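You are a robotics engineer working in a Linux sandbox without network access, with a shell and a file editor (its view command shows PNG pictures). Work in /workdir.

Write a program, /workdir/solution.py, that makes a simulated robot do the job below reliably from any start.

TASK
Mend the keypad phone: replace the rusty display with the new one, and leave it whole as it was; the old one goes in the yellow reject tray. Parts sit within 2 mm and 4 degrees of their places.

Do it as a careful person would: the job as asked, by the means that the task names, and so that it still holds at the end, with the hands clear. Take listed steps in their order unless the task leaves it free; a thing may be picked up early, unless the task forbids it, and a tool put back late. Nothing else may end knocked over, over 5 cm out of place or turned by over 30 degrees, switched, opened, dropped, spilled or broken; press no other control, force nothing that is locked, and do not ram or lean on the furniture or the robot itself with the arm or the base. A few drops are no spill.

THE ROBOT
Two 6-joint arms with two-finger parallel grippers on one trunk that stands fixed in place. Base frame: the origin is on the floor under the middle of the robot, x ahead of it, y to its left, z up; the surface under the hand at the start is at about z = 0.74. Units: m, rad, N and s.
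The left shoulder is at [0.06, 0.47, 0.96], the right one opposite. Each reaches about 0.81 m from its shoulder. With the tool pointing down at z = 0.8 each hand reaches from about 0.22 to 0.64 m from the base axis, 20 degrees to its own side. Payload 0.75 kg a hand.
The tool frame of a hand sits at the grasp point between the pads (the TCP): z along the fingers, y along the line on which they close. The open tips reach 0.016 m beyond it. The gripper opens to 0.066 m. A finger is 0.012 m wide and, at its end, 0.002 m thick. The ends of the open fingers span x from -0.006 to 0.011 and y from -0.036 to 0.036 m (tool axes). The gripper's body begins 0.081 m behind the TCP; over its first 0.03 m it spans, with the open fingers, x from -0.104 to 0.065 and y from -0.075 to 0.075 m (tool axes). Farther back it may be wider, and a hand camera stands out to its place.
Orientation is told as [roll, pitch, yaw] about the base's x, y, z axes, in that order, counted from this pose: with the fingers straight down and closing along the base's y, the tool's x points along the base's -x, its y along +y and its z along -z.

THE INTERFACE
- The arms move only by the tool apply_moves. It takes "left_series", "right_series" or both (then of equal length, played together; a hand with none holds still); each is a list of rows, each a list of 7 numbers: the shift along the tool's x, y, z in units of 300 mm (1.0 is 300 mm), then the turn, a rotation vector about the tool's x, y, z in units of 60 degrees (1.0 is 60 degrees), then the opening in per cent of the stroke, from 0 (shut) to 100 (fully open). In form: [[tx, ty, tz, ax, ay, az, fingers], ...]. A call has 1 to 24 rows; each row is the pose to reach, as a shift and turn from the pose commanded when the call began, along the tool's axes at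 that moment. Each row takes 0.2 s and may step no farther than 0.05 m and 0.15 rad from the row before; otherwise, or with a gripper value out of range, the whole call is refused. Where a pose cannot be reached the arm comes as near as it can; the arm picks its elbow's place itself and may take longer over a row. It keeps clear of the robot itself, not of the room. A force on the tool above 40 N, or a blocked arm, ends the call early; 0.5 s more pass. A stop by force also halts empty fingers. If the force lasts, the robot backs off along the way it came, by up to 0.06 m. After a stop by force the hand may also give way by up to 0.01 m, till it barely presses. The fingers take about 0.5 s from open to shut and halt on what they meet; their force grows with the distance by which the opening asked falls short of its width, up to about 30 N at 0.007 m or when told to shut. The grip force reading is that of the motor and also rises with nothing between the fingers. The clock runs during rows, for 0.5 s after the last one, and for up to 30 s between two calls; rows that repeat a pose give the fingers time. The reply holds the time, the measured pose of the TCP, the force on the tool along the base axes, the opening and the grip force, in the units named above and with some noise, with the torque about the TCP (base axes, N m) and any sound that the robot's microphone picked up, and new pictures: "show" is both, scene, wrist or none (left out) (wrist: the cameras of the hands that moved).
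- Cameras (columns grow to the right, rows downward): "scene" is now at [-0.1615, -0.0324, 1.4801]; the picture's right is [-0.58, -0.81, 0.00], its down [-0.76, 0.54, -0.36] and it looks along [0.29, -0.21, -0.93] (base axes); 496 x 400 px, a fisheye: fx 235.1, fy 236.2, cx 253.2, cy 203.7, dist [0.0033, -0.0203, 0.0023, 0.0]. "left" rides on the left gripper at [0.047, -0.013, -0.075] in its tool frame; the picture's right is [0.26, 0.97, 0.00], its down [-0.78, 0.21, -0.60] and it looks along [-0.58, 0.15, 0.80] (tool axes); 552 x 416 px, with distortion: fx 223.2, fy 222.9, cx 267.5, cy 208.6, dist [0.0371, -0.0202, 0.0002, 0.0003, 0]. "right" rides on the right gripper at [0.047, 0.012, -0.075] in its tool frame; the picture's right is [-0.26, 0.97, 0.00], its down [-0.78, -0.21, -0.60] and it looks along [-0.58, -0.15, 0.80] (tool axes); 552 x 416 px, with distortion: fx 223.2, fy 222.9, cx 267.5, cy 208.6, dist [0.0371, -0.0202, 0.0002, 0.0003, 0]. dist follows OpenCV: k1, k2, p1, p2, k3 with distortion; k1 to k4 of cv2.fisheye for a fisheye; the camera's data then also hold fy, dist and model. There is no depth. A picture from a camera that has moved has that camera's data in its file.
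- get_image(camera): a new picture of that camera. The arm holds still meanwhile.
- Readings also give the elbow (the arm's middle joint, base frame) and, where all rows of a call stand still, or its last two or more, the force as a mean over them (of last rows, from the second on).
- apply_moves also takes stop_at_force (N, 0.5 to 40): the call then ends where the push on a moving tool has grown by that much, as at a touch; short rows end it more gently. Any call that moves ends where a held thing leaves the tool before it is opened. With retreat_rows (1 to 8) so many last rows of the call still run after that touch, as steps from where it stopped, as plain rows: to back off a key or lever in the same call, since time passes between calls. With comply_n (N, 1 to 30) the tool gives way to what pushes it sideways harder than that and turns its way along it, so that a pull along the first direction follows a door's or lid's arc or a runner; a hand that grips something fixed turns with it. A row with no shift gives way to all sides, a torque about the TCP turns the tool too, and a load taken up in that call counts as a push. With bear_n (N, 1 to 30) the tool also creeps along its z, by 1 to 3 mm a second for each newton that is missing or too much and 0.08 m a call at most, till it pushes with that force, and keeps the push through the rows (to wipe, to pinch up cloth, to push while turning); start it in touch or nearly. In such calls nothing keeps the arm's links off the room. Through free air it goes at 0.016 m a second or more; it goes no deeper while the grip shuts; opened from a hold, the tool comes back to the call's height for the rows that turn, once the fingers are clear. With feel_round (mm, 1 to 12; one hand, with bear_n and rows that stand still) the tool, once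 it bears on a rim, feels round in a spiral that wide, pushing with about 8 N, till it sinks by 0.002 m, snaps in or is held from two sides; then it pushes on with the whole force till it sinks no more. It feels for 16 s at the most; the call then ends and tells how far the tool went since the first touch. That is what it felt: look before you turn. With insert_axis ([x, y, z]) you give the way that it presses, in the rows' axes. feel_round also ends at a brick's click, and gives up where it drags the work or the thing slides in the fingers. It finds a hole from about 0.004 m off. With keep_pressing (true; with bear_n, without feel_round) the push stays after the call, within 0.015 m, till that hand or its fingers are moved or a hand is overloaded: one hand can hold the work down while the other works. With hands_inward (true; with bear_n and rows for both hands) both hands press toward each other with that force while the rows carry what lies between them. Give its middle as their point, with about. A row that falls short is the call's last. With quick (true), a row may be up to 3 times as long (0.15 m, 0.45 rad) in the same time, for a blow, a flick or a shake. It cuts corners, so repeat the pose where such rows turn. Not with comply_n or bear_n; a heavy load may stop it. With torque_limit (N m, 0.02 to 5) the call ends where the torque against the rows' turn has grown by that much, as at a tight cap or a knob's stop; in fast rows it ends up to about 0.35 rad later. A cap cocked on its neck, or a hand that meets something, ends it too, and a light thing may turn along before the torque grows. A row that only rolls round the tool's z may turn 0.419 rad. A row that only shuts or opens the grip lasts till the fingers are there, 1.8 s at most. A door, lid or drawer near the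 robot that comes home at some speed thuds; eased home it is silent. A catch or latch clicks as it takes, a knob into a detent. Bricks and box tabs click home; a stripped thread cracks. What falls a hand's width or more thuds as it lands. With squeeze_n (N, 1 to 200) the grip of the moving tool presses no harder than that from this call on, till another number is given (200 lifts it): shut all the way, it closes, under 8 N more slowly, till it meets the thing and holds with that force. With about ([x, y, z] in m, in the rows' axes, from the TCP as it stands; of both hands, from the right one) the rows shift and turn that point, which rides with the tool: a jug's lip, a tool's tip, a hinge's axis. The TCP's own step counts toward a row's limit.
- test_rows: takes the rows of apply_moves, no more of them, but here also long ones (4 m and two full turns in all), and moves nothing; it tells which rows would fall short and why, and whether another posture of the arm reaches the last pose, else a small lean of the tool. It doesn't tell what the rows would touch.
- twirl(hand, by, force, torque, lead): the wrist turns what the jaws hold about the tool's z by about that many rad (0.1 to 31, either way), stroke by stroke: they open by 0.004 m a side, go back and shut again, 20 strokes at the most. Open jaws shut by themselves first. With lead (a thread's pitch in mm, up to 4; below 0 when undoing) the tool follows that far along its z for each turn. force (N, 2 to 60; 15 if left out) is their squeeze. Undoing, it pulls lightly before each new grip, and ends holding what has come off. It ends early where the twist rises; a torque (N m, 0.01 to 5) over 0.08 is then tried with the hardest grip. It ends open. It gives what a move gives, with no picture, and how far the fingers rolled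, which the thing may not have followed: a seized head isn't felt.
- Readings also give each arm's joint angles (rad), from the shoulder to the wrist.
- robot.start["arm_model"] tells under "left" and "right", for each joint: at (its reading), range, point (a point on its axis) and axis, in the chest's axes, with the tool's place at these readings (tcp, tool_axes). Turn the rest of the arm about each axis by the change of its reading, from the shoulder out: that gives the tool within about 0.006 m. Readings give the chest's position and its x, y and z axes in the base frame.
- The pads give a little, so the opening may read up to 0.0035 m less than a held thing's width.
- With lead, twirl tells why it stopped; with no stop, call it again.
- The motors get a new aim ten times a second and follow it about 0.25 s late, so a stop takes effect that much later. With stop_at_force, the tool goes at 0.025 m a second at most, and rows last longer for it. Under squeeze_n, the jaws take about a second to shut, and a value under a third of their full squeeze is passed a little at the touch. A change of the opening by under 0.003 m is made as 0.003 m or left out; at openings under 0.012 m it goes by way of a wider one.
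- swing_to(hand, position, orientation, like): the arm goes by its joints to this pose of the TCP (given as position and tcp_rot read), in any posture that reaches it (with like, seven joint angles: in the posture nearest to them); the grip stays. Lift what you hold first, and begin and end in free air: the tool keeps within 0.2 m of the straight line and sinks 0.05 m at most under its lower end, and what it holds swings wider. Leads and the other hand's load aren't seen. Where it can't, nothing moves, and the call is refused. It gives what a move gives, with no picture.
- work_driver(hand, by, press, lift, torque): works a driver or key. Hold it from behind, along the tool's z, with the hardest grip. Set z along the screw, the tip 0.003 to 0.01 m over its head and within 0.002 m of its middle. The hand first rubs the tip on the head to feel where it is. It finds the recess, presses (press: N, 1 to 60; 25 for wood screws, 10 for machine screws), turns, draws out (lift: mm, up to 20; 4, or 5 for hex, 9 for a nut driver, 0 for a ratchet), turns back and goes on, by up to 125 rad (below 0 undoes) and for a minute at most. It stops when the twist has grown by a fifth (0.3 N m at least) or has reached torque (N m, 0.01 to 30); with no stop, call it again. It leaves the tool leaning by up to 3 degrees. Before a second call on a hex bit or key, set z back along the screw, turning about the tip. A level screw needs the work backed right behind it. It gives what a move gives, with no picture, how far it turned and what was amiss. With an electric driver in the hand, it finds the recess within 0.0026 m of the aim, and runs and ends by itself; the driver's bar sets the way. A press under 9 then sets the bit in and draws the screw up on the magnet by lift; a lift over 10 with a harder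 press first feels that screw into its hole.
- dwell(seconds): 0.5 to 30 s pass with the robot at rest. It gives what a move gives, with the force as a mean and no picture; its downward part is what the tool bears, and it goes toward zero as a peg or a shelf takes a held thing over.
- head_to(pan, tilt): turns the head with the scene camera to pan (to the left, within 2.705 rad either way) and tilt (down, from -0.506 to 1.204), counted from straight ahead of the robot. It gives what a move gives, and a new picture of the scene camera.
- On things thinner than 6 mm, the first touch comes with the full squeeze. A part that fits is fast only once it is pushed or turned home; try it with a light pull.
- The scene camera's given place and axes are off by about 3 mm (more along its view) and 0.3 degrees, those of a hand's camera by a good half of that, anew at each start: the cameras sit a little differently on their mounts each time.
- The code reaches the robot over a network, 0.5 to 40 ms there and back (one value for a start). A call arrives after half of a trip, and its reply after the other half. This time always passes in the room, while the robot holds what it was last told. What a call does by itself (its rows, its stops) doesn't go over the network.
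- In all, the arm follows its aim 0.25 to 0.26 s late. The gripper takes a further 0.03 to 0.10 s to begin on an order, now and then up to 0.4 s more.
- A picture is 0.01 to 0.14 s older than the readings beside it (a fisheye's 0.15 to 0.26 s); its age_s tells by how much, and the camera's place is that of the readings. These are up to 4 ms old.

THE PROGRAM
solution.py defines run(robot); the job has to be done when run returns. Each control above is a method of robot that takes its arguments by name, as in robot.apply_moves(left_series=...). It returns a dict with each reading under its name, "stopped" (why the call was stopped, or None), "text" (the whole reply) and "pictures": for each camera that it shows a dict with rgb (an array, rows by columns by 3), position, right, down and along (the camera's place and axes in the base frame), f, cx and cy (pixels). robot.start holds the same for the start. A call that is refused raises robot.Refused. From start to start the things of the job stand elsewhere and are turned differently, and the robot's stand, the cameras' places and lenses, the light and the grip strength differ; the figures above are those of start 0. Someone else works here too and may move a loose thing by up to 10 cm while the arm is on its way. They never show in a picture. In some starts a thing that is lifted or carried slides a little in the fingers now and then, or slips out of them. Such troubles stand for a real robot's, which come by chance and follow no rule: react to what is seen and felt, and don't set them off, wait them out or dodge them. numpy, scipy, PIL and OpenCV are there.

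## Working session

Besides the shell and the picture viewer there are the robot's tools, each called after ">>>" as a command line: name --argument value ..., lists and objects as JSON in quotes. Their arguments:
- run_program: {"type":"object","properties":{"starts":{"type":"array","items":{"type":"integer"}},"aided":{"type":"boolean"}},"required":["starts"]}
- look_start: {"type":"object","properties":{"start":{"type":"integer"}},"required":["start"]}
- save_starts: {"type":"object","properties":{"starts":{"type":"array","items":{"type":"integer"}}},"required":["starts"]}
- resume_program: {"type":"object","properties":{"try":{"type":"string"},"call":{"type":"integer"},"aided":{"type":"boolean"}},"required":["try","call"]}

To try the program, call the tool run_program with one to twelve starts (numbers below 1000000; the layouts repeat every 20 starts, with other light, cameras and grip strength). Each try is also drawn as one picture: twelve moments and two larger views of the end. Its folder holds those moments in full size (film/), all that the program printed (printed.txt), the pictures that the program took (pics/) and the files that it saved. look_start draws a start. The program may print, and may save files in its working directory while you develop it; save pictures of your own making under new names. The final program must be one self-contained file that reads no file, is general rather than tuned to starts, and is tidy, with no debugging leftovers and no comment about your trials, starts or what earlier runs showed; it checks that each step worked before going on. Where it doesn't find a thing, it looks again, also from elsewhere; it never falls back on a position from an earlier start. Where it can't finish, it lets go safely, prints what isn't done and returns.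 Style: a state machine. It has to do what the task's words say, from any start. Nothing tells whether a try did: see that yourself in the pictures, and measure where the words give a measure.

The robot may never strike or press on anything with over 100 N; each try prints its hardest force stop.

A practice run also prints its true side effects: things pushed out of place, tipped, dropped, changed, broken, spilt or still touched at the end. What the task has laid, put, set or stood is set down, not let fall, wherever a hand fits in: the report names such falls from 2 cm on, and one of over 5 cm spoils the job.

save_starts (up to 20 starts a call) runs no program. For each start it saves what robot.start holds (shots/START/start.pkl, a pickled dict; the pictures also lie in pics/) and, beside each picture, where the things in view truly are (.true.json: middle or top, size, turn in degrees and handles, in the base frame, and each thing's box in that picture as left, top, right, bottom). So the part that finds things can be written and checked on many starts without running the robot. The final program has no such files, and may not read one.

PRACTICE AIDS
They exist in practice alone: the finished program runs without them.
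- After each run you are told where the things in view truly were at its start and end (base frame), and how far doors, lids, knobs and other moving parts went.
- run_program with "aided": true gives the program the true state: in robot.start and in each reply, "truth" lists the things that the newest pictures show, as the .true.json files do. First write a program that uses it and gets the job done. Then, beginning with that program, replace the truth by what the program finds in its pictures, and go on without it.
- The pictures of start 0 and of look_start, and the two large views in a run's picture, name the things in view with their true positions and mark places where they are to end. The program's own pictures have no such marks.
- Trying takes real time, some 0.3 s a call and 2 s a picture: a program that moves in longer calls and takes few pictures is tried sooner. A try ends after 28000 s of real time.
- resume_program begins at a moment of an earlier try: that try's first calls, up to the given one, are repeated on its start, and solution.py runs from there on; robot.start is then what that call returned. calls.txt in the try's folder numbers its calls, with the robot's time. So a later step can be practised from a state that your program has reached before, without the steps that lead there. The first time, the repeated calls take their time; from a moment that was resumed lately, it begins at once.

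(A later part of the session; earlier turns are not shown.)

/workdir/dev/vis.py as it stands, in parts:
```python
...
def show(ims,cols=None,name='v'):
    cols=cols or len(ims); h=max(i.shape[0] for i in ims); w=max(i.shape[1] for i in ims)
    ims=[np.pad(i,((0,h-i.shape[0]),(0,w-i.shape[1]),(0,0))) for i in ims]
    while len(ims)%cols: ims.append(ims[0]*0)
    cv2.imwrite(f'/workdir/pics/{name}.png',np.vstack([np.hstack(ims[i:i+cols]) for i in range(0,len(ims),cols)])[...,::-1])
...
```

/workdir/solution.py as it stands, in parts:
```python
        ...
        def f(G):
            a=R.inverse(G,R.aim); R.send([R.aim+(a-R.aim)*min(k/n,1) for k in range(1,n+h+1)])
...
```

```bash
cd /workdir; cat src/d_arm.py; cat dev/build.py; cat solution.py
```

```text
# ---------------------------------------------------------------- the arms

DOWN = np.diag([-1.0, 1.0, -1.0])               # the tool's axes at zero roll, pitch and yaw
TIPS = rigid(DOWN, (3.4, 0, 16))                # the hand's frame in the tool's
STROKE = 66.0
JOINTS = [0, 1, 3, 4, 5, 6]                     # the readings that belong to real joints
REACH = 588.0                                   # from shoulder to wrist, elbow still bent

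# A joint comes to rest at its aim + SAG, less FRICTION in the direction that it moved.
SAG = np.array([0, 19.5, 8, 0, -1, 0]) / 1000
FRICTION = np.array([3.2, 15.5, 8, 3.5, 4, 3]) / 1000
# How far off a small move of a joint ends when it carries on, and when it turns back.
SCATTER_ON = np.array([0.8, 0.5, 0.6, 2.5, 1.0, 2.5]) / 1000
SCATTER_BACK = np.array([1.0, 1.5, 1.5, 3.0, 2.5, 3.0]) / 1000
# Errors of a pose that count alike when the hand is steered.
ALIKE = np.array([0.25, 0.25, 0.35, 0.008, 0.008, 0.004])


class Arm:
    """One arm: its kinematics, moves that allow for sag and friction, and its camera."""

    def __init__(self, robot, side):
        self.robot, self.side = robot, side
        start, model = robot.start, robot.start["arm_model"][side]
        chest = from_axes(start["chest axes"], start["chest position"])
        axes = np.array(model["axis"])[JOINTS] @ chest[:3, :3].T
        self.axes = axes / norm(axes, axis=1, keepdims=True)
        self.points = apply(chest, 1000 * np.array(model["point"])[JOINTS])
        self.zero = np.array(model["at"])[JOINTS]
        self.limits = np.array(model["range"])[JOINTS]
        self.rest = chest @ from_axes(model["tool_axes"], model["tcp"]) @ TIPS
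        self.trim = np.zeros(6)                 # true joint angles less the readings
        self.sag, self.friction, self.way = SAG.copy(), FRICTION.copy(), np.zeros(6)
        self.opening = STROKE
        self.read(start)
        self.aim = self.joints - self.sag
        self.told_mount = inv(self.pose) @ camera_pose(start["pictures"][side])
        self.mount = self.told_mount

    def forward(self, joints):
        """The hand's pose at these joint angles, and its Jacobian."""
        pose, axes, points = np.eye(4), [], []
        turns = Rotation.from_rotvec(self.axes * (joints - self.zero)[:, None]).as_matrix()
        for turn, axis, point in zip(turns, self.axes, self.points):
            axes.append(pose[:3, :3] @ axis)
            points.append(apply(pose, point))
            pose = pose @ rigid(turn, point - turn @ point)
        pose = pose @ self.rest
        return pose, np.vstack([np.cross(axes, pose[:3, 3] - points).T, np.transpose(axes)])

    def inverse(self, goal, joints):
        scale = np.array([1, 1, 1, 200, 200, 200])
        for _ in range(40):
            pose, jacobian = self.forward(joints)
            jacobian, miss = jacobian * scale[:, None], error(pose, goal) * scale
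            if norm(miss) < 1e-3:
                break
            change = solve(jacobian.T @ jacobian + np.eye(6), jacobian.T @ miss)
            joints = joints + change / max(1, np.abs(change).max() / 0.4)
        return joints

    def reaches(self, pose):
        wrist = apply(pose @ inv(self.rest), self.points[4])
        roll = np.arctan2(*(wrist - self.points[0])[1::-1]) - heading(pose)
        return 250 < norm(wrist - self.points[1]) < REACH and np.cos(roll) > np.cos(2.8)

    @property
    def pose(self):
        return self.forward(self.joints + self.trim)[0]

    def read(self, reply):
        def own(name):
            return np.array(reply[f"{self.side}_{name}"])

        turn = Rotation.from_euler("xyz", own("tcp_rot")).as_matrix() @ DOWN
        self.joints = self.inverse(rigid(turn, 1000 * own("position")) @ TIPS,
                                   own("joint angles")[JOINTS])
        self.width, self.force, self.reply = 1000 * own("width"), own("force"), reply

    def view(self):
        picture = self.robot.get_image(camera=self.side)["pictures"][self.side]
        self.joints = self.inverse(camera_pose(picture) @ inv(self.told_mount), self.joints)
        return View(picture, self.pose @ self.mount)

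    def swing(self, goal):
        """A move through free air that also makes the motors' aims known again."""
        self.sag, self.way = SAG.copy(), np.zeros(6)
        self.aim = self.inverse(goal, self.joints + self.trim) - self.trim - self.sag
        tool = self.forward(self.aim)[0] @ inv(TIPS)
        self.read(self.robot.swing_to(
            hand=self.side, position=(tool[:3, 3] / 1000).tolist(),
            orientation=Rotation.from_matrix(tool[:3, :3] @ DOWN).as_euler("xyz").tolist()))

    def send(self, aims, **options):
        """Gives the motors these aims, one a row."""
        for first in range(0, len(aims), 24):
            origin = self.forward(self.aim)[0] @ inv(TIPS)
            rows = [offset(origin, self.forward(aim)[0] @ inv(TIPS)) / np.repeat([300, np.pi / 3], 3)
                    for aim in aims[first:first + 24]]
            series = [[*row.tolist(), float(100 * self.opening / STROKE)] for row in rows]
            self.read(self.robot.apply_moves(**{f"{self.side}_series": series}, **options))
            self.aim = aims[first:first + 24][-1]
            if self.reply["stopped"]:
                raise Trouble(f"the {self.side} arm stopped: {self.reply['stopped']}")

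    def drive(self, path, learn=0.5):
        """Leads the joints' readings along a path; learns from where they end."""
        at, aims, moved = self.joints, [], np.zeros(6, bool)
        for joints in path:
            moves = np.abs(joints - at) > 3e-4
            self.way = np.where(moves, np.sign(joints - at), self.way)
            moved |= moves
            lead = self.way * self.friction * np.where(moved, 1, 0.3) - self.sag
            if not aims:
                aims.append(at + lead - 0.15 * self.way * self.friction)
            at = np.where(moves, joints, at)
            aims.append(at + lead)
        self.send(aims + aims[-1:])
        short = learn * moved * np.clip(at - self.joints, -0.012, 0.012)
        self.sag -= short
        self.friction = np.clip(self.friction + 0.2 * self.way * short,
                                0.6 * FRICTION, 1.5 * FRICTION)

    def move(self, goal, pace=20.0):
        """A straight move of pace mm a row."""
        start, joints, path = self.pose, self.joints + self.trim, []
        change = error(start, goal)
        roll = joints[5] - change[5]
        if abs(roll) > np.pi:
            change[3:] *= 1 - 2 * np.pi / norm(change[3:])
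        count = int(max(norm(change[:3]) / pace, norm(change[3:]) / 0.08)) + 1
        for share in np.arange(1, count + 1) / count:
            turn = Rotation.from_rotvec(share * change[3:]).as_matrix()
            joints = self.inverse(rigid(turn @ start[:3, :3], start[:3, 3] + share * change[:3]),
                                  joints)
            if not (self.limits[:, 0] < joints - self.trim).all() \
                    or not (joints - self.trim < self.limits[:, 1]).all() or joints[2] < 0.2:
                raise Trouble(f"the {self.side} arm does not reach that far")
            path.append(joints - self.trim)
        self.drive(path, 0.7)

    def steer(self, goal, learn=0.5):
        """A small correction by those joints alone whose moving is worth its scatter."""
        pose, jacobian = self.forward(self.joints + self.trim)
        jacobian, miss = jacobian / ALIKE[:, None], error(pose, goal) / ALIKE

        def plan(used):
            change = np.zeros(6)
            change[used] = np.linalg.lstsq(jacobian[:, used], miss, rcond=None)[0]
            scatter = np.where(change * self.way > 0, SCATTER_ON, SCATTER_BACK) * used
            return norm(miss - jacobian @ change) ** 2 + norm(jacobian * scatter) ** 2, change

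        choices = [np.array(used) for used in product([True, False], repeat=6)][:-1]
        change = min(map(plan, choices), key=lambda planned: planned[0])[1]
        self.drive([self.joints + change], learn)

    def set_opening(self, opening):
        self.opening = min(opening, STROKE)
        self.send([self.joints - self.sag + 0.3 * self.way * self.friction] * 3)

import glob
def source(): return ''.join(open(f).read() for f in sorted(glob.glob('/workdir/src/[a-z]_*.py')))
def module():
    import types,sys
    open('/tmp/main.py','w').write(source())
    m=types.ModuleType('main'); m.__file__='/tmp/main.py'; sys.modules['main']=m; exec(compile(source(),'/tmp/main.py','exec'),m.__dict__); return m
import sys,pickle; sys.path.insert(0,'/workdir/dev')
import build; M=build.module(); from main import *
from scipy.signal import detrend
np.set_printoptions(precision=2,suppress=True,linewidth=200)
def run(robot):
    R=Arm(robot,'right'); L=Arm(robot,'left'); out={}
    L.swing(frame(300,380,960))
    rad=np.array([.67,.74,0]); tan=np.array([-.74,.67,0])
    def swing(G):
        tool=G@inv(TIPS); R.aim=R.inverse(G,R.aim)
        R.read(robot.swing_to(hand='right',position=(tool[:3,3]/1000).tolist(),orientation=Rotation.from_matrix(tool[:3,:3]@DOWN).as_euler('xyz').tolist()))
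    def rows(n,h):
        def f(G):
            a=R.inverse(G,R.aim); R.send([R.aim+(a-R.aim)*min(k/n,1) for k in range(1,n+h+1)])
        return f
    for dn,d in (('slant',-.3*rad+.8*tan-[0,0,1]),('plumb',np.array([0,0,-1.]))):
      for name,f in (('swing',swing),('1row',rows(1,0)),('1+3',rows(1,3)),('4row',rows(4,0))):
        swing(frame(385,-110,900)); P=frame(385,-110,845); swing(P); P[:3,3]+=10*d; f(P); X=[]
        for i in range(1,31):
            G=P.copy(); G[:3,3]+=d*i*.93; f(G); e=error(G,R.pose); X.append([e[:3]@rad,e[:3]@tan,e[2],e[3:]@tan*1000])
        X=np.array(X); print(dn,name,'sd',detrend(X,axis=0).std(0),'step',np.diff(X,axis=0).std(0),'trend',X[-3:].mean(0)-X[:3].mean(0)); out[dn+name]=X
    rng=np.random.default_rng(0); swing(frame(385,-110,900))
    for D in (12,22,32,60):
        X=[]
        for i in range(12):
            y=rng.uniform(-.015,.015); R.send([R.inverse(frame(385,-110,900,yaw=y+k/1000),R.aim) for k in (D+60,D,D,0)]); R.view(); X.append((heading(R.pose)-y)*1000)
        print('detour',D,np.array(X).round(1))
    pickle.dump(out,open('out.pkl','wb'))
```

View /workdir/start0/pics/000_scene.png

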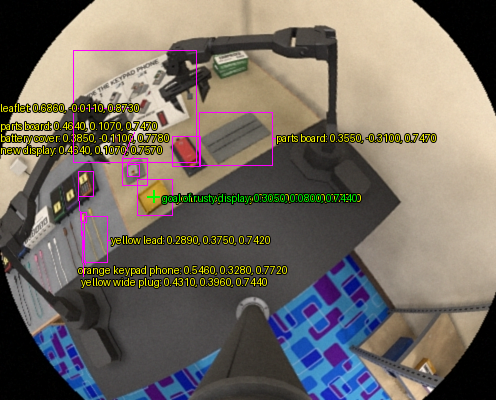

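```bash
cd /workdir; cat dev/vis.py; cat dev/trk.py | head -60; cat shots/0/pics/*scene*.true.json | head -c 3000; ls runs/010_start10 runs/010_start10/pics | head -80
```

```text
import numpy as np, cv2, pickle, glob, json
from scipy.spatial.transform import Rotation as Rot
from scipy.optimize import least_squares
np.set_printoptions(precision=4, suppress=True, linewidth=200)
R0 = np.diag([-1.0, 1.0, -1.0])
def rpy2R(r): return Rot.from_euler('xyz', r).as_matrix() @ R0
def T(R=None,p=(0,0,0)):
    M=np.eye(4); M[:3,3]=p
    if R is not None: M[:3,:3]=R
    return M
def twist(v): return T(Rot.from_rotvec(v[3:]).as_matrix(),v[:3])
def untwist(M): return np.r_[M[:3,3],Rot.from_matrix(M[:3,:3]).as_rotvec()]
inv=np.linalg.inv
def ap(M,P): return np.asarray(P)@M[:3,:3].T+M[:3,3]
def fmt(M):
    v=untwist(M); return '['+' '.join(f'{x*1000:.2f}' for x in v[:3])+' | '+' '.join(f'{np.degrees(x):.2f}' for x in v[3:])+']'
class Cam:
    def __init__(s,d):
        s.rgb=d['rgb']; s.f=d['f']; s.fy=d['fy']; s.cx=d['cx']; s.cy=d['cy']; s.k=np.array(d['dist'],float)
        R=np.array([d['right'],d['down'],d['along']]).T; U,_,V=np.linalg.svd(R)
        s.T=T(U@V,d['position']); s.K=np.array([[s.f,0,s.cx],[0,s.fy,s.cy],[0,0,1]])
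    def px(s,P):
        P=np.asarray(P); z=np.maximum(P[...,2],1e-4); x=P[...,0]/z; y=P[...,1]/z; r2=x*x+y*y; k=s.k
        rc=np.minimum(r2,3.0); g=1+k[0]*rc+k[1]*rc*rc+k[4]*rc**3
        return np.stack([s.f*(x*g+2*k[2]*x*y+k[3]*(r2+2*x*x))+s.cx, s.fy*(y*g+k[2]*(r2+2*y*y)+2*k[3]*x*y)+s.cy],-1)
    def ray(s,uv):
        n=cv2.undistortPointsIter(np.array(uv,float).reshape(-1,1,2),s.K,s.k,None,None,(3,50,1e-9)).reshape(-1,2)
        return np.c_[n,np.ones(len(n))]
    def onz(s,Tc,uv,z):
        d=s.ray(uv)@Tc[:3,:3].T; return Tc[:3,3]+d*((z-Tc[2,3])/d[:,2])[:,None]
    def top(s,Tc,z,x0,x1,y0,y1,res=0.00025):
        """picture up = +x, left=+y"""
        X,Y=np.meshgrid(np.arange(x1,x0,-res),np.arange(y1,y0,-res),indexing='ij')
        uv=s.px(ap(inv(Tc),np.stack([X,Y,X*0+z],-1))).astype(np.float32)
        return cv2.remap(s.rgb,uv[...,0],uv[...,1],cv2.INTER_CUBIC)
def grid(im,x0,x1,y0,y1,res=0.00025,step=0.01):
    im=np.ascontiguousarray(im)
    for x in np.arange(np.ceil(x0/step)*step,x1,step):
        r=int(round((x1-x)/res)); cv2.line(im,(0,r),(6,r),(0,255,255),1); cv2.putText(im,f'{x*1000:.0f}',(7,r+4),0,0.35,(0,255,255),1)
        for y in np.arange(np.ceil(y0/step)*step,y1,step):
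            c=int(round((y1-y)/res)); im[max(r-1,0):r+2,c:c+1]=(0,255,255); im[r:r+1,max(c-1,0):c+2]=(0,255,255)
    for y in np.arange(np.ceil(y0/step)*step,y1,step):
        c=int(round((y1-y)/res)); cv2.putText(im,f'{y*1000:.0f}',(c-8,10),0,0.35,(0,255,255),1)
    return im
def show(ims,cols=None,name='v'):
    cols=cols or len(ims); h=max(i.shape[0] for i in ims); w=max(i.shape[1] for i in ims)
    ims=[np.pad(i,((0,h-i.shape[0]),(0,w-i.shape[1]),(0,0))) for i in ims]
    while len(ims)%cols: ims.append(ims[0]*0)
    cv2.imwrite(f'/workdir/pics/{name}.png',np.vstack([np.hstack(ims[i:i+cols]) for i in range(0,len(ims),cols)])[...,::-1])
def load(run):
    return pickle.load(open(glob.glob(f'/workdir/runs/{run}_*')[0]+'/log.pkl','rb'))
def plot(ys,w=750,h=160,xs=None,title=''):
    im=np.full((h,w,3),255,np.uint8); a=np.concatenate([np.ravel(y) for y in ys]); lo,hi=np.nanmin(a),np.nanmax(a); hi=max(hi,lo+1e-9)
    for t in np.linspace(lo,hi,5):
        r=int(h-8-(t-lo)/(hi-lo)*(h-20)); cv2.line(im,(45,r),(w,r),(225,225,225)); cv2.putText(im,f'{t:.1f}',(0,r+4),0,.35,(0,0,0))
    for y,col in zip(ys,[(0,0,220),(220,0,0),(0,150,0),(200,120,0),(150,0,150),(0,0,0)]):
        x=np.arange(len(y)) if xs is None else np.array(xs); P=np.c_[48+(x-x.min())/(np.ptp(x)+1e-9)*(w-55),h-8-(np.array(y)-lo)/(hi-lo)*(h-20)].astype(np.int32)
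        if xs is None: cv2.polylines(im,[P],False,col,1,cv2.LINE_AA)
        for p in P: cv2.circle(im,tuple(map(int,p)),1,col,-1)
    cv2.putText(im,title,(60,12),0,.4,(0,0,0)); return im
from vis import *
from scipy.ndimage import gaussian_filter1d
COL=dict(bright=(.33,.34,.33),dark=(-.33,-.34,-.33),red=(1,-.5,-.5),green=(-.8,1,-.2),blue=(-1,0,1),orange=(1,0,-1),yellow=(.5,.5,-1),
         notred=(-1,.5,.5),any=(0,0,0))
# an edge set is an array with rows: point(3) tangent(3) outward(3) colour(3) facing(3) group(1)
def seg(a,b,out,col,step=0.002,face=(0,0,0),grp=0,n=None):
    a=np.array(a,float);b=np.array(b,float); L=np.linalg.norm(b-a); n=n or max(1,int(round(L/step)))
    t=(np.arange(n)+.5)/n
    return np.c_[a+t[:,None]*(b-a),np.tile(np.r_[(b-a)/L,out,COL[col],face,grp],(n,1))]
def circ(c,r,col,n=12,a0=0,a1=2*np.pi,grp=0):
    t=a0+(np.arange(n)+.5)/n*(a1-a0); o=np.c_[np.cos(t),np.sin(t),0*t]
    return np.c_[np.array(c)+r*o,-o[:,1],o[:,0],0*t,o,np.tile(np.r_[COL[col],0,0,0,grp],(n,1))]
def rect(x0,x1,y0,y1,z,col,r=0.001,step=0.002,grp=0,nx=None,ny=None,sides='nfrl'):
    E=dict(n=((x0,y0+r,z),(x0,y1-r,z),(-1,0,0),ny),f=((x1,y0+r,z),(x1,y1-r,z),(1,0,0),ny),r=((x0+r,y0,z),(x1-r,y0,z),(0,-1,0),nx),l=((x0+r,y1,z),(x1-r,y1,z),(0,1,0),nx))
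    return np.vstack([seg(*E[k][:3],col,step,grp=grp,n=E[k][3]) for k in sides])
def slab(x0,x1,y0,y1,z0,z1,col,r=0.001,**kw):
    """silhouette of a box seen from above: the foot of the faces that are seen, the top of the others"""
    a=rect(x0,x1,y0,y1,z0,col,r,**kw); a[:,12:15]=a[:,6:9]
    b=rect(x0,x1,y0,y1,z1,col,r,**kw); b[:,12:15]=-b[:,6:9]
    return np.vstack([a,b])
def blocked(P,eye,box,margin=0.0):
    lo=np.array(box[0::2])-margin; hi=np.array(box[1::2])+margin; d=eye-P; d[np.abs(d)<1e-9]=1e-9
    a=(lo-P)/d; b=(hi-P)/d; t0=np.minimum(a,b).max(1); t1=np.maximum(a,b).min(1)
    return (t0<t1)&(t1>0.01)&(t0<1)
def visible(c,E,Tb,boxes=(),mask=None):
    """Tb: body in camera; boxes: (T body in camera, box, margin)"""
    eye=inv(Tb)[:3,3]; v=eye-E[:,:3]; v/=np.linalg.norm(v,axis=1)[:,None]
    ok=((E[:,12:15]*v).sum(1)>=0)
    Pc=ap(Tb,E[:,:3]); uv=c.px(Pc); h,w=c.rgb.shape[:2]
    ok&=(Pc[:,2]>0.01)&(uv[:,0]>3)&(uv[:,0]<w-4)&(uv[:,1]>3)&(uv[:,1]<h-4)
    for To,box,m in boxes:
        Ti=inv(To); ok&=~blocked(ap(Ti,Pc),Ti[:3,3],box,m)
    if mask is not None:
        i=np.clip(uv.round().astype(int),0,[w-1,h-1]); ok&=~mask[i[:,1],i[:,0]]
    return ok
def profile(c,E,Tb,rng):
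    uv=c.px(ap(Tb,E[:,:3])); t=c.px(ap(Tb,E[:,:3]+E[:,3:6]*1e-4))-uv; t/=np.linalg.norm(t,axis=1)[:,None]
    o=c.px(ap(Tb,E[:,:3]+E[:,6:9]*1e-4))-uv; n=np.c_[t[:,1],-t[:,0]]; n*=np.sign((n*o).sum(1))[:,None]
    s=np.arange(-rng-2,rng+2.01,.5)
    if not hasattr(c,'img'): c.img=c.rgb.astype(np.float32)
    pr=0
    for k in (-1.2,0,1.2):
        g=(uv[:,None]+n[:,None]*s[None,:,None]+k*t[:,None]).astype(np.float32)
        pr=pr+cv2.remap(c.img,g[...,0],g[...,1],cv2.INTER_LINEAR,borderMode=cv2.BORDER_REPLICATE)/3
    d=-gaussian_filter1d(pr,1.4,axis=1,order=1,mode='nearest')*2
    r=(d*E[:,None,9:12]).sum(2); anyc=~E[:,9:12].any(1)
    r[anyc]=np.sqrt((d[anyc]**2).mean(2))
    return uv,n,s,r
def measure(c,E,Tb,rng,thr=2.5):
    uv,n,s,r=profile(c,E,Tb,rng)
    pk=np.zeros(r.shape,bool); pk[:,1:-1]=(r[:,1:-1]>=r[:,:-2])&(r[:,1:-1]>r[:,2:])
    sc=np.where(pk&(r>thr)&(np.abs(s)<=rng),np.sqrt(np.maximum(r,0))*np.exp(-0.5*(s/(0.8*rng))**2),0)
    j=np.clip(sc.argmax(1),1,len(s)-2); i=np.arange(len(E)); ok=sc[i,j]>0
    a,b,d=r[i,j-1],r[i,j],r[i,j+1]; off=s[j]+.5*np.clip(.5*(a-d)/np.minimum(a-2*b+d,-1e-6),-.5,.5)
    return uv+n*off[:,None],n,ok*np.clip(b/12,0.2,1),b
def track(c,E,T0,sig,boxes=(),mask=None,rngs=(10,6,4,2.5,2),own=(),Tinit=None):
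    """pose of a body in the camera; sig: prior spread (body axes)"""
    x=np.zeros(6) if Tinit is None else untwist(inv(T0)@Tinit); sig=np.array(sig)
    for rng in rngs:
        Tb=T0@twist(x); v=visible(c,E,Tb,list(boxes)+[(Tb,b,m) for b,m in own],mask); Ev=E[v]
{"time_s": 0.0, "things": [{"name": "new display", "centre": [0.464, 0.107, 0.757], "size": [0.038, 0.046, 0.004], "yaw": -99.0, "tilt": 0, "foot_top_z": [0.755, 0.759], "box": [127, 164, 139, 176]}, {"name": "front shell", "centre": [0.385, -0.11, 0.771], "size": [0.05, 0.116, 0.011], "yaw": -90.0, "tilt": 0, "foot_top_z": [0.766, 0.777]}, {"name": "battery cover", "centre": [0.385, -0.11, 0.778], "size": [0.05, 0.116, 0.016], "yaw": -90.0, "tilt": 0, "foot_top_z": [0.77, 0.785], "box": [172, 136, 200, 166]}, {"name": "rejects", "top": [0.305, 0.08, 0.744], "size": [0.104, 0.084], "yaw": -87.0}, {"name": "yellow reject tray", "centre": [0.305, 0.08, 0.751], "size": [0.11, 0.09, 0.022], "yaw": -87.0, "tilt": 0, "foot_top_z": [0.74, 0.762], "box": [137, 179, 172, 215]}, {"name": "parts board", "centre": [0.355, -0.31, 0.747], "size": [0.25, 0.15, 0.015], "yaw": -90.0, "tilt": 0, "foot_top_z": [0.74, 0.755], "box": [199, 112, 272, 165]}, {"name": "parts board", "centre": [0.464, 0.107, 0.747], "size": [0.09, 0.09, 0.015], "yaw": -98.0, "tilt": 0, "foot_top_z": [0.74, 0.755], "box": [122, 158, 147, 185]}, {"name": "yellow small plug", "centre": [0.431, 0.354, 0.744], "size": [0.012, 0.008, 0.03], "yaw": -90.0, "tilt": 90, "foot_top_z": [0.74, 0.748]}, {"name": "leaflet", "centre": [0.686, -0.011, 0.873], "size": [0.42, 0.193, 0.265], "yaw": -98.0, "tilt": 0, "foot_top_z": [0.74, 1.005], "box": [73, 50, 196, 162]}, {"name": "orange keypad phone", "centre": [0.546, 0.328, 0.772], "size": [0.048, 0.112, 0.014], "yaw":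 -90.0, "tilt": 0, "foot_top_z": [0.765, 0.779], "box": [78, 171, 93, 196]}, {"name": "yellow lead", "centre": [0.289, 0.375, 0.742], "corners": [[0.409, 0.354, 0.744], [0.405, 0.396, 0.744], [0.187, 0.39, 0.742], [0.189, 0.357, 0.742]], "top_z": 0.744, "box": [84, 216, 107, 262]}, {"name": "yellow wide plug", "centre": [0.431, 0.396, 0.744], "size": [0.016, 0.009, 0.037], "yaw": -90.0, "tilt": 90, "foot_top_z": [0.74, 0.749], "box": [81, 212, 86, 222]}]}runs/010_start10:
calls.txt
film
film.png
log.pkl
pics
printed.txt
solution.py
steps.pkl

runs/010_start10/pics:
215_right.json
215_right.png
222_right.json
222_right.png
224_right.json
224_right.png
231_right.json
231_right.png
233_right.json
233_right.png
235_right.json
235_right.png
246_right.json
246_right.png
248_right.json
248_right.png
250_right.json
250_right.png
252_right.json
252_right.png
254_right.json
254_right.png
257_right.json
257_right.png
259_right.json
259_right.png
261_right.json
261_right.png
264_right.json
264_right.png
276_right.json
276_right.png
278_right.json
278_right.png
285_right.json
285_right.png
287_right.json
287_right.png
289_right.json
289_right.png
298_right.json
298_right.png
300_right.json
300_right.png
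302_right.json
302_right.png
305_right.json
305_right.png
307_right.json
307_right.png
309_right.json
309_right.png
312_right.json
312_right.png
314_right.json
314_right.png
316_right.json
316_right.png
```

```bash
cd /workdir; cat runs/010_start10/solution.py | head -70; cat > /tmp/a.py <<'E'
import sys; sys.path.insert(0,'/workdir/dev')
from vis import *
for r in ('008','009','010'):
    print(r,[f.split('/')[-1][:3] for f in sorted(glob.glob(f'/workdir/runs/{r}*/pics/*right.png'))])
fs=sorted(glob.glob('/workdir/runs/010*/pics/*right.png'))
show([cv2.imread(f)[...,::-1] for f in [fs[i] for i in (0,2,4,7,12,15,17,20,26)]],3)
E
python3 /tmp/a.py
```

```text
import sys; sys.path.insert(0,'/workdir/dev')
from ctl import *
def views(R,x,dz=0):
    for p,rpy in [([0.385,-0.11,0.86],(0,0,0)),([0.36,-0.11,0.805+dz],(0,0,0)),([0.425,-0.11,0.805+dz],(0,0.25,0)),([0.40,-0.085,0.805+dz],(0,0.1,1.57)),([0.385,-0.115,0.805+dz],(0,-.7,1.57)),([0.385,-0.11,0.86],(0,0,0))]:
        R.move(pose(p,rpy)); R.pic(x)
    R.tell()
def carry(R,name,x,ztip,w,y,zfoot):
    R.grip(w+0.014); R.move(pose([x,-0.11,ztip+0.036])); R.settle(pose([x,-0.11,ztip+0.026])); R.pic(name+'_a')
    R.move(pose([x,-0.11,ztip+0.019]),step=.004); R.settle(pose([x,-0.11,ztip+0.016]),n=5); R.say('at'); R.pic(name+'_b')
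    R.grip(0); R.say('shut'); R.pic(name+'_c'); z0=R.true()[2,3]
    for z in range(20):
        R.send([R.K.ik(T(p=[0,0,.004])@R.aim,R.qa)]); R.say()
        if R.true()[2,3]>z0+0.012: break
    R.pic(name+'_d'); R.tell()
    R.move(pose([x,-0.11,0.85])); R.pic(name+'_e')
    R.move(pose([0.355,y,0.84])); R.pic(name+'_e')
    zt=z0-zfoot+0.755
    R.settle(pose([0.355,y,zt+0.01]),tol=.001)
    for z in np.arange(zt+0.006,zt-0.0031,-0.003):
        R.move(pose([0.355,y,z]),learn=False)
    R.say('down'); R.pic(name+'_f')
    R.grip(w+0.01); R.pic(name+'_g')
    R.move(pose([0.355,y,0.82])); R.pic(name+'_h'); R.tell()
def run(robot):
  try:
    st=pickle.load(open('/workdir/shots/10/start.pkl','rb')); st={**st,**robot.start}
    R=Arm(robot,'right',st); R.g=100; R.swing(pose([0.385,-0.11,0.85]))
    W=T(p=[.385,-.11,.79]); R.E=W@twist(np.array([-.0003,.0003,0,.029,0,-.009]))@inv(W)
    carry(R,'pcb',0.397,0.7708,0.042,-0.225,0.773)
    views(R,'v4',-0.008)
    R.move(pose([0.406,-0.11,0.81])); R.settle(pose([0.406,-0.11,0.797]))
    x=0.406; ztip=0.7705
    R.grip(0.052); R.move(pose([x,-0.11,ztip+0.019]),step=.004); R.settle(pose([x,-0.11,ztip+0.016]),n=5); R.say('at'); R.pic('dis_b')
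    R.grip(0); R.say('shut'); R.pic('dis_c'); z0=R.true()[2,3]
    for z in range(20):
        R.send([R.K.ik(T(p=[0,0,.004])@R.aim,R.qa)]); R.say()
        if R.true()[2,3]>z0+0.012: break
    R.pic('dis_d'); R.tell()
    R.move(pose([x,-0.11,0.85])); R.pic('dis_e')
    R.move(pose([0.30,0.0,0.84])); R.pic('dis_e')
    R.settle(pose([0.30,0,0.77]),tol=.001)
    for z in np.arange(0.766,0.752,-0.003):
        R.move(pose([0.30,0,z]),learn=False); R.say()
    R.pic('dis_f'); R.grip(0.05); R.pic('dis_g'); R.move(pose([0.30,0,0.80])); R.pic('dis_h'); R.tell()
    R.grip(0.066)
    views(R,'v5',-0.01)
  finally: dump()
008 ['000', '015', '023', '025', '036', '038', '041', '054', '056', '059', '061', '063', '066', '068', '071']
009 ['074', '076', '078', '081', '083', '086', '100', '108', '110', '116', '118', '121', '127', '130', '132', '134', '136', '139', '141', '144', '146', '161', '165', '167', '176', '178', '181', '187', '189', '191', '194', '196', '198', '200', '203', '205']
010 ['215', '222', '224', '231', '233', '235', '246', '248', '250', '252', '254', '257', '259', '261', '264', '276', '278', '285', '287', '289', '298', '300', '302', '305', '307', '309', '312', '314', '316']
```

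View /workdir/pics/v.png

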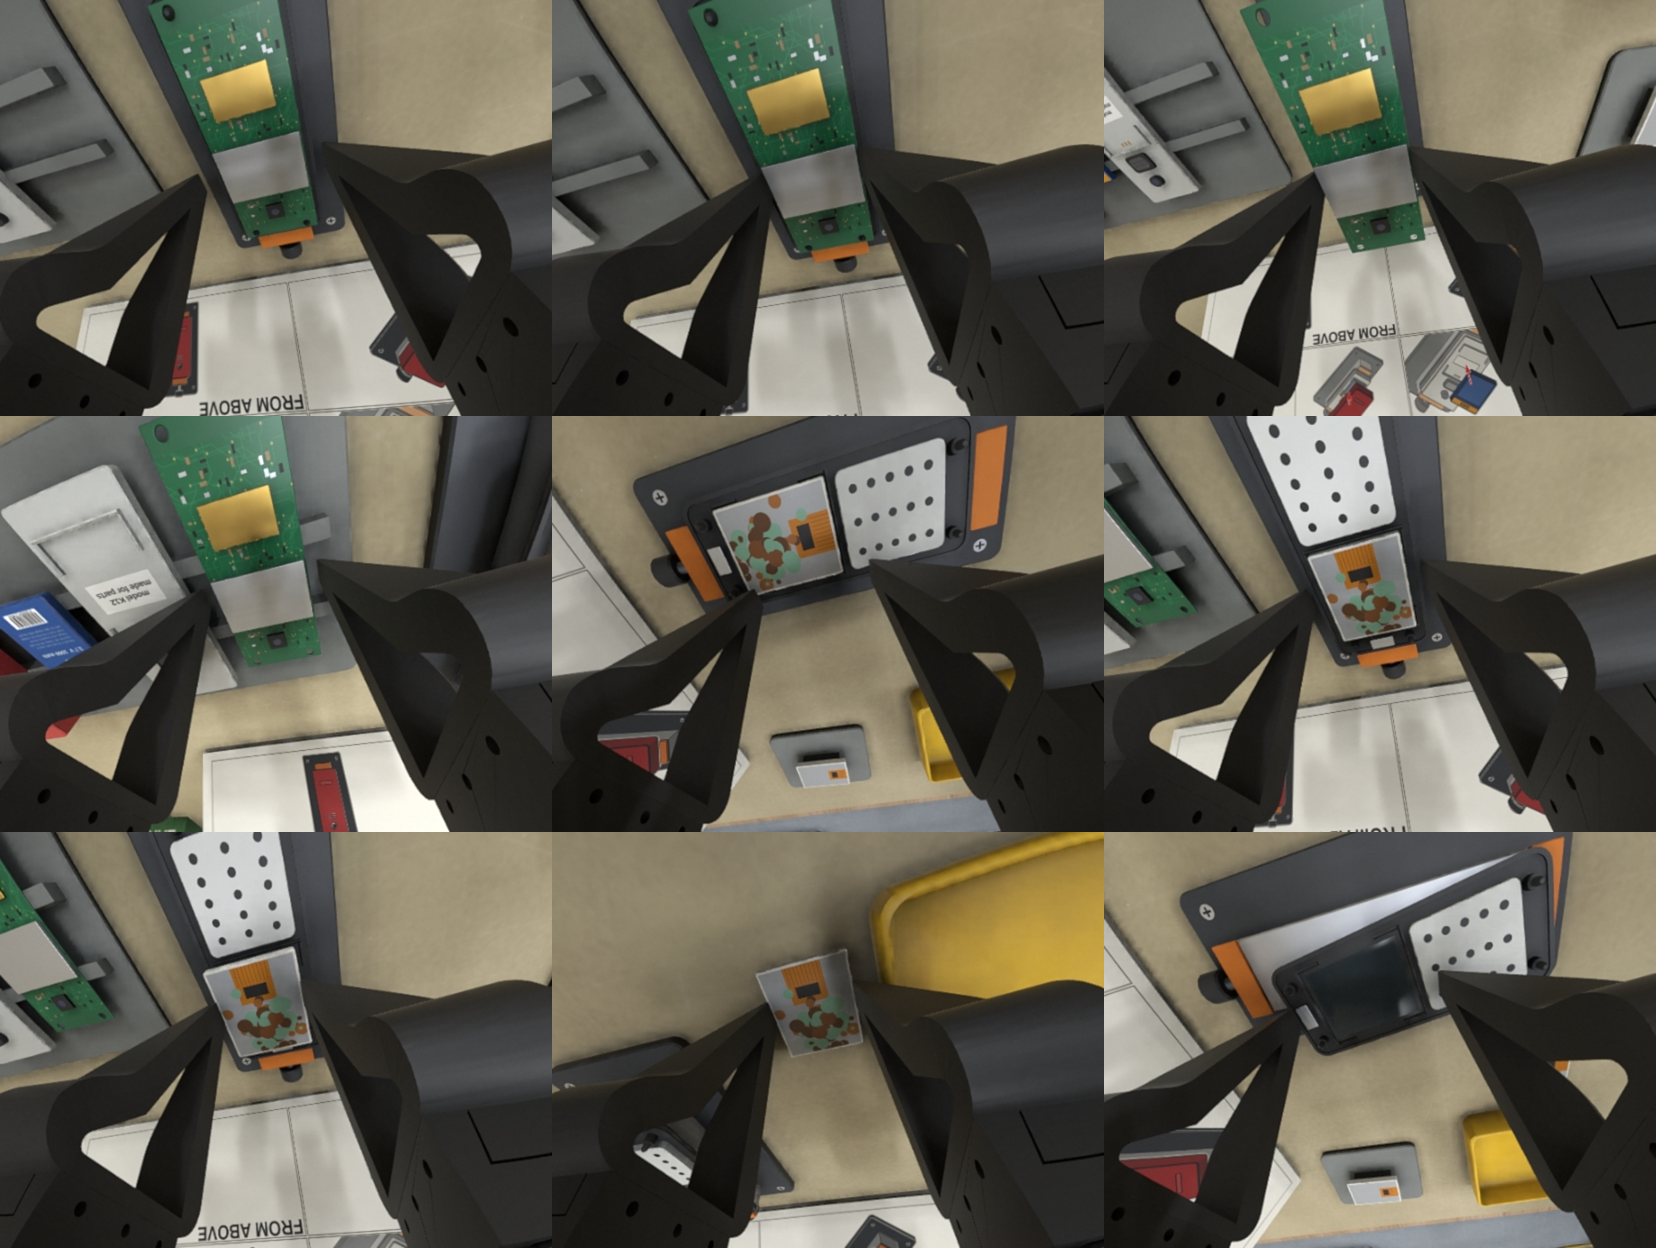

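```bash
cd /workdir; cat runs/008_start10/printed.txt | cut -c1-170 | head -60; cat dev/ctl.py | sed -n 1,54p | cut -c1-200
```

```text
  !! None ["right joints allow a turn about the tool's z of: [2.094, -3.84]"]
  !! None ["right joints allow a turn about the tool's z of: [2.094, -3.84]"]
  !! None ["right joints allow a turn about the tool's z of: [2.094, -3.84]"]
  !! None ["right joints allow a turn about the tool's z of: [2.094, -3.84]"]
  !! None ["right joints allow a turn about the tool's z of: [2.094, -3.84]"]
  !! None ["right joints allow a turn about the tool's z of: [2.094, -3.84]"]
  !! None ["right joints allow a turn about the tool's z of: [2.094, -3.84]"]
  !! None ["right joints allow a turn about the tool's z of: [2.094, -3.84]"]
  !! None ["right joints allow a turn about the tool's z of: [2.094, -3.84]"]
  !! None ["right joints allow a turn about the tool's z of: [2.094, -3.84]"]
  settle 9 [0.06 -0.57 -0.52 | -0.06 0.11 -0.11]
 right t 10.6 [385.06 -110.57 819.48 | -0.06 0.11 -0.11] lag [-7. 37. -2.  7.  1. -4.] f [ 1.1  3.  -2.1] w 0.066 gf 0.1
  !! None ["right joints allow a turn about the tool's z of: [2.094, -3.84]"]
 right t 11.9 [383.17 -109.17 799.31 | -0.40 -0.02 0.29] lag [-1.  7. -4.  0.  5. -0.] f [1.  0.7 0.9] w 0.066 gf 0.1
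  !! None ["right joints allow a turn about the tool's z of: [2.094, -3.84]"]
  !! None ["right joints allow a turn about the tool's z of: [2.094, -3.84]"]
  !! None ["right joints allow a turn about the tool's z of: [2.094, -3.84]"]
  !! None ["right joints allow a turn about the tool's z of: [2.094, -3.84]"]
  !! None ["right joints allow a turn about the tool's z of: [2.094, -3.84]"]
  settle 5 [0.06 -0.34 -0.23 | -0.06 -0.12 -0.00]
  !! None ["right joints allow a turn about the tool's z of: [2.094, -3.84]", 'heard: pop']
 right t 16.8 [383.60 -106.50 793.59 | 0.63 -0.12 -0.00] lag [ 7. 31. -5.  4. -6.  2.] f [4.4 5.8 0.7] w 0.0492 gf 32.9
  !! None ["right joints allow a turn about the tool's z of: [2.094, -3.84]"]
 right t 17.5 [383.39 -106.64 794.98 | 0.63 -0.24 0.05] lag [  8.  34.  -0.   2. -15.   2.] f [ 5.   7.5 -2.4] w 0.0492 gf 32.9
  !! None ["right joints allow a turn about the tool's z of: [2.094, -3.84]"]
 right t 18.3 [383.29 -107.07 795.97 | 0.75 -0.24 0.17] lag [  7.  38.   5.   3. -25.  -1.] f [ 5.9  9.4 -6. ] w 0.0492 gf 33.2
  !! None ["right joints allow a turn about the tool's z of: [2.094, -3.84]", 'heard: pop']
 right t 19.0 [383.09 -107.58 803.36 | 0.74 -0.29 -0.01] lag [  7.  29.   7.   3. -20.   2.] f [ 1.9  3.1 -0.9] w 0.0492 gf 33.3
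  !! None ["right joints allow a turn about the tool's z of: [2.094, -3.84]"]
 right t 19.8 [382.25 -112.04 805.63 | 0.00 0.34 -0.10] lag [ 2. 31. 11.  2. -8.  0.] f [ 0.9  0.4 -2.2] w 0.0492 gf 33.1
  !! None ["right joints allow a turn about the tool's z of: [2.094, -3.84]"]
 right t 20.6 [381.04 -113.37 806.79 | -0.63 0.80 -0.20] lag [ 3. 38.  8.  0.  1.  3.] f [-1.3  0.7 -1.4] w 0.0492 gf 33.1
  !! None ["right joints allow a turn about the tool's z of: [2.094, -3.84]"]
 right t 21.3 [380.73 -113.85 809.78 | -0.63 0.80 -0.20] lag [ 3. 38. 13.  0. -3.  3.] f [-0.9 -0.2 -1.7] w 0.0492 gf 32.7
  !! None ["right joints allow a turn about the tool's z of: [2.094, -3.84]"]
 right t 22.0 [380.63 -114.07 813.78 | -0.63 0.80 -0.09] lag [ 3. 37. 14.  0. -4.  1.] f [-0.1 -0.1 -2.3] w 0.0492 gf 32.5
  !! None ["right joints allow a turn about the tool's z of: [2.094, -3.84]"]
 right t 22.8 [380.53 -114.67 817.56 | -0.74 0.80 -0.09] lag [ 3. 36. 16. -1. -4.  2.] f [-1.  -0.1 -1.9] w 0.0492 gf 33.0
  !! None ["right joints allow a turn about the tool's z of: [2.094, -3.84]"]
 right t 23.5 [380.63 -114.50 821.87 | -0.74 0.91 -0.08] lag [ 3. 37. 14.  0. -1.  1.] f [ 0.2 -0.2 -2. ] w 0.0492 gf 33.4
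      {'name': 'new display', 'centre': [0.443, 0.103, 0.757], 'size': [0.038, 0.046, 0.004], 'yaw': -95.0, 'tilt': 0, 'foot_top_z': [0.755, 0.759]}
      {'name': 'front shell', 'centre': [0.385, -0.11, 0.771], 'size': [0.05, 0.116, 0.011], 'yaw': -90.0, 'tilt': 0, 'foot_top_z': [0.766, 0.777]}
      {'name': 'inner chassis', 'centre': [0.385, -0.11, 0.779], 'size': [0.046, 0.112, 0.01], 'yaw': -90.0, 'tilt': 0, 'foot_top_z': [0.774, 0.784]}
      {'name': 'battery cover', 'centre': [0.381, -0.118, 0.808], 'size': [0.05, 0.116, 0.016], 'yaw': -90.0, 'tilt': 1, 'foot_top_z': [0.799, 0.818]}
  !! None ["right joints allow a turn about the tool's z of: [2.094, -3.84]"]
  !! None ["right joints allow a turn about the tool's z of: [2.793, -3.316]"]
  !! None ["right joints allow a turn about the tool's z of: [2.793, -3.316]"]
  settle 1 [0.80 0.41 0.33 | -0.17 -0.30 0.05]
  !! None ["right joints allow a turn about the tool's z of: [2.793, -3.316]"]
 right t 29.3 [355.50 -394.28 786.44 | 0.29 -0.17 -0.23] lag [ 2.  6. -4.  3.  0. -1.] f [0.6 0.2 0.9] w 0.0492 gf 33.2
  !! None ["right joints allow a turn about the tool's z of: [2.793, -3.316]"]
 right t 30.1 [355.60 -394.62 784.63 | 0.29 -0.40 -0.24] lag [ 1.  4. -0.  9. -4. -2.] f [-0.3  0.   1.6] w 0.0492 gf 32.5
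  !! None ["right joints allow a turn about the tool's z of: [2.793, -3.316]"]
 right t 30.8 [354.70 -394.35 782.43 | 0.06 -0.01 0.06] lag [-5.  6. 12.  6. -3. -2.] f [-3.  -0.7 -0.1] w 0.0492 gf 33.0
  !! None ["right joints allow a turn about the tool's z of: [2.793, -3.316]"]
 right t 31.5 [355.80 -394.42 781.03 | -0.11 0.11 0.06] lag [ 5.  7.  6.  2. 12.  1.] f [-1.7 -0.3  0.9] w 0.0492 gf 33.0
  !! None ["right joints allow a turn about the tool's z of: [2.793, -3.316]"]
 right t 32.3 [355.40 -394.56 779.12 | 0.17 -0.17 -0.23] lag [ 2.  4. -4.  0.  3.  2.] f [ 0.6 -0.4  0.2] w 0.0492 gf 33.2
  !! None ["right joints allow a turn about the tool's z of: [2.793, -3.316]"]
 right t 33.0 [355.60 -394.61 777.32 | 0.17 -0.41 0.05] lag [ 2.  2. -1.  6. -1. -1.] f [ 0.9 -0.3  0.6] w 0.0492 gf 32.7
import sys; sys.path.insert(0,'/workdir/dev')
from trk import *; from kin import *
LOG=[]; STEPS=[]
def dump(): pickle.dump(LOG,open('log.pkl','wb')); pickle.dump(STEPS,open('steps.pkl','wb'))
def pose(p,rpy=(0,0,0)): return T(rpy2R(rpy),p)
def diff(A,B): return T(A[:3,:3]@B[:3,:3].T,A[:3,3]-B[:3,3])
class Arm:
    def __init__(s,robot,side,start=None):
        s.r=robot; s.side=side; start=start or robot.start; s.K=Kin(start,side); s.take(start); s.g=100.; s.E=np.eye(4); s.aim=s.T.copy(); s.qa=s.q.copy()
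        s.lag=np.array([[-3,3,-2,-4,-6,-3],[4,32,20,4,2,3]])/1000.   # reading - aim when going up / down
    def take(s,rep):
        s.rep=rep; s.T=Tread(rep,s.side); s.qr=qread(rep,s.side); s.q=s.K.ik(s.T,s.qr); s.w=rep[s.side+'_width']; s.f=np.array(rep[s.side+'_force'])
    def swing(s,Tt):
        rep=s.r.swing_to(hand=s.side,position=[float(x) for x in Tt[:3,3]],orientation=[float(x) for x in Rot.from_matrix(Tt[:3,:3]@R0).as_euler('xyz')])
        s.take(rep); s.aim=Tt.copy(); s.qa=s.K.ik(Tt,s.q)
    def send(s,Q,g=None,**kw):
        if g is not None: s.g=g
        Ts=[s.K.fk(q) for q in Q]; V=[untwist(inv(s.aim)@M) for M in Ts]
        rows=[[*map(float,v[:3]/0.3),*map(float,v[3:]/(np.pi/3)),float(s.g)] for v in V]
        q0=s.q.copy(); qa0=s.qa.copy(); rep=s.r.apply_moves(**{s.side+'_series':rows},**kw); s.take(rep); s.aim=Ts[-1]; s.qa=np.array(Q[-1])
        STEPS.append((s.side,q0,qa0,np.array(Q),s.q.copy(),s.qr,s.f,rep[s.side+'_wrist_torque'],s.w))
        extra=[l for l in rep['text'].split('\n') if not l.startswith(('left_','right_','left joints','right joints','clock','chest','head'))]
        if rep['stopped'] or extra: print('  !!',rep['stopped'],extra)
        return q0
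    def true(s): return s.E@s.T
    def move(s,Tt,step=0.025,learn=True,tol=0.0007,**kw):
        Tr=inv(s.E)@Tt; d=untwist(diff(Tr,s.T)); n=max(1,int(np.ceil(max(np.linalg.norm(d[:3])/step,np.linalg.norm(d[3:])/0.1))))
        assert np.linalg.norm(Tr[:3,3]-0.2*Tr[:3,2]-s.K.pt[1])<0.603
        Q=[]; q=s.q; off=s.q-s.qa; ref=s.q.copy()
        for i in range(1,n+1):
            q=s.K.ik(T(Rot.from_rotvec(d[3:]*i/n).as_matrix()@s.T[:3,:3],s.T[:3,3]+d[:3]*i/n),q); e=q-ref
            off=np.where(e>tol,s.lag[0],np.where(e<-tol,s.lag[1],off)); ref=np.where(np.abs(e)>tol,q,ref); Q.append(ref-off)
        for i in range(0,n,24): q0=s.send(Q[i:i+24],**kw)
        if learn and n==1:
            m=s.q-q0; o=s.q-s.qa
            for j in range(6):
                if abs(e[j])>tol:
                    k=int(e[j]<0)
                    if m[j]*np.sign(e[j])>0.0012: s.lag[k,j]+=0.4*(o[j]-s.lag[k,j])
                    else: s.lag[k,j]-=np.sign(e[j])*0.0006
    def settle(s,Tt,tol=0.0005,n=10,**kw):
        for i in range(n):
            d=untwist(diff(Tt,s.true()))
            if np.linalg.norm(d[:3])<tol and np.linalg.norm(d[3:])<tol*12: break
            s.move(Tt,**kw)
        print('  settle',i,fmt(diff(s.true(),Tt)))
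    def grip(s,w,rows=2,**kw): s.send([s.qa]*rows,g=w/0.066*100,**kw)
    def say(s,tag=''): print(tag,s.side,'t',s.rep['clock'],fmt(s.true()@T(R0)),'lag',((s.q-s.qa)*1000).round(0),'f',s.f,'w',s.w,'gf',s.rep[s.side+'_finger_force'])
    def pic(s,tag=''):
        rep=dict(s.rep); rep.update(s.r.get_image(camera=s.side)); rep['E']=s.E.copy(); LOG.append((tag,s.side,rep)); s.c=Cam(rep['pictures'][s.side]); s.truth=rep.get('truth'); return s.c
    def tell(s):
        for t in s.truth or []:
            if any(k in t['name'] for k in ['plug','lead',' phone','shell','leaflet','box','parts','reject']): continue
            print('     #',t['name'],t['centre'],t['yaw'],t['tilt'],t['foot_top_z'])
```

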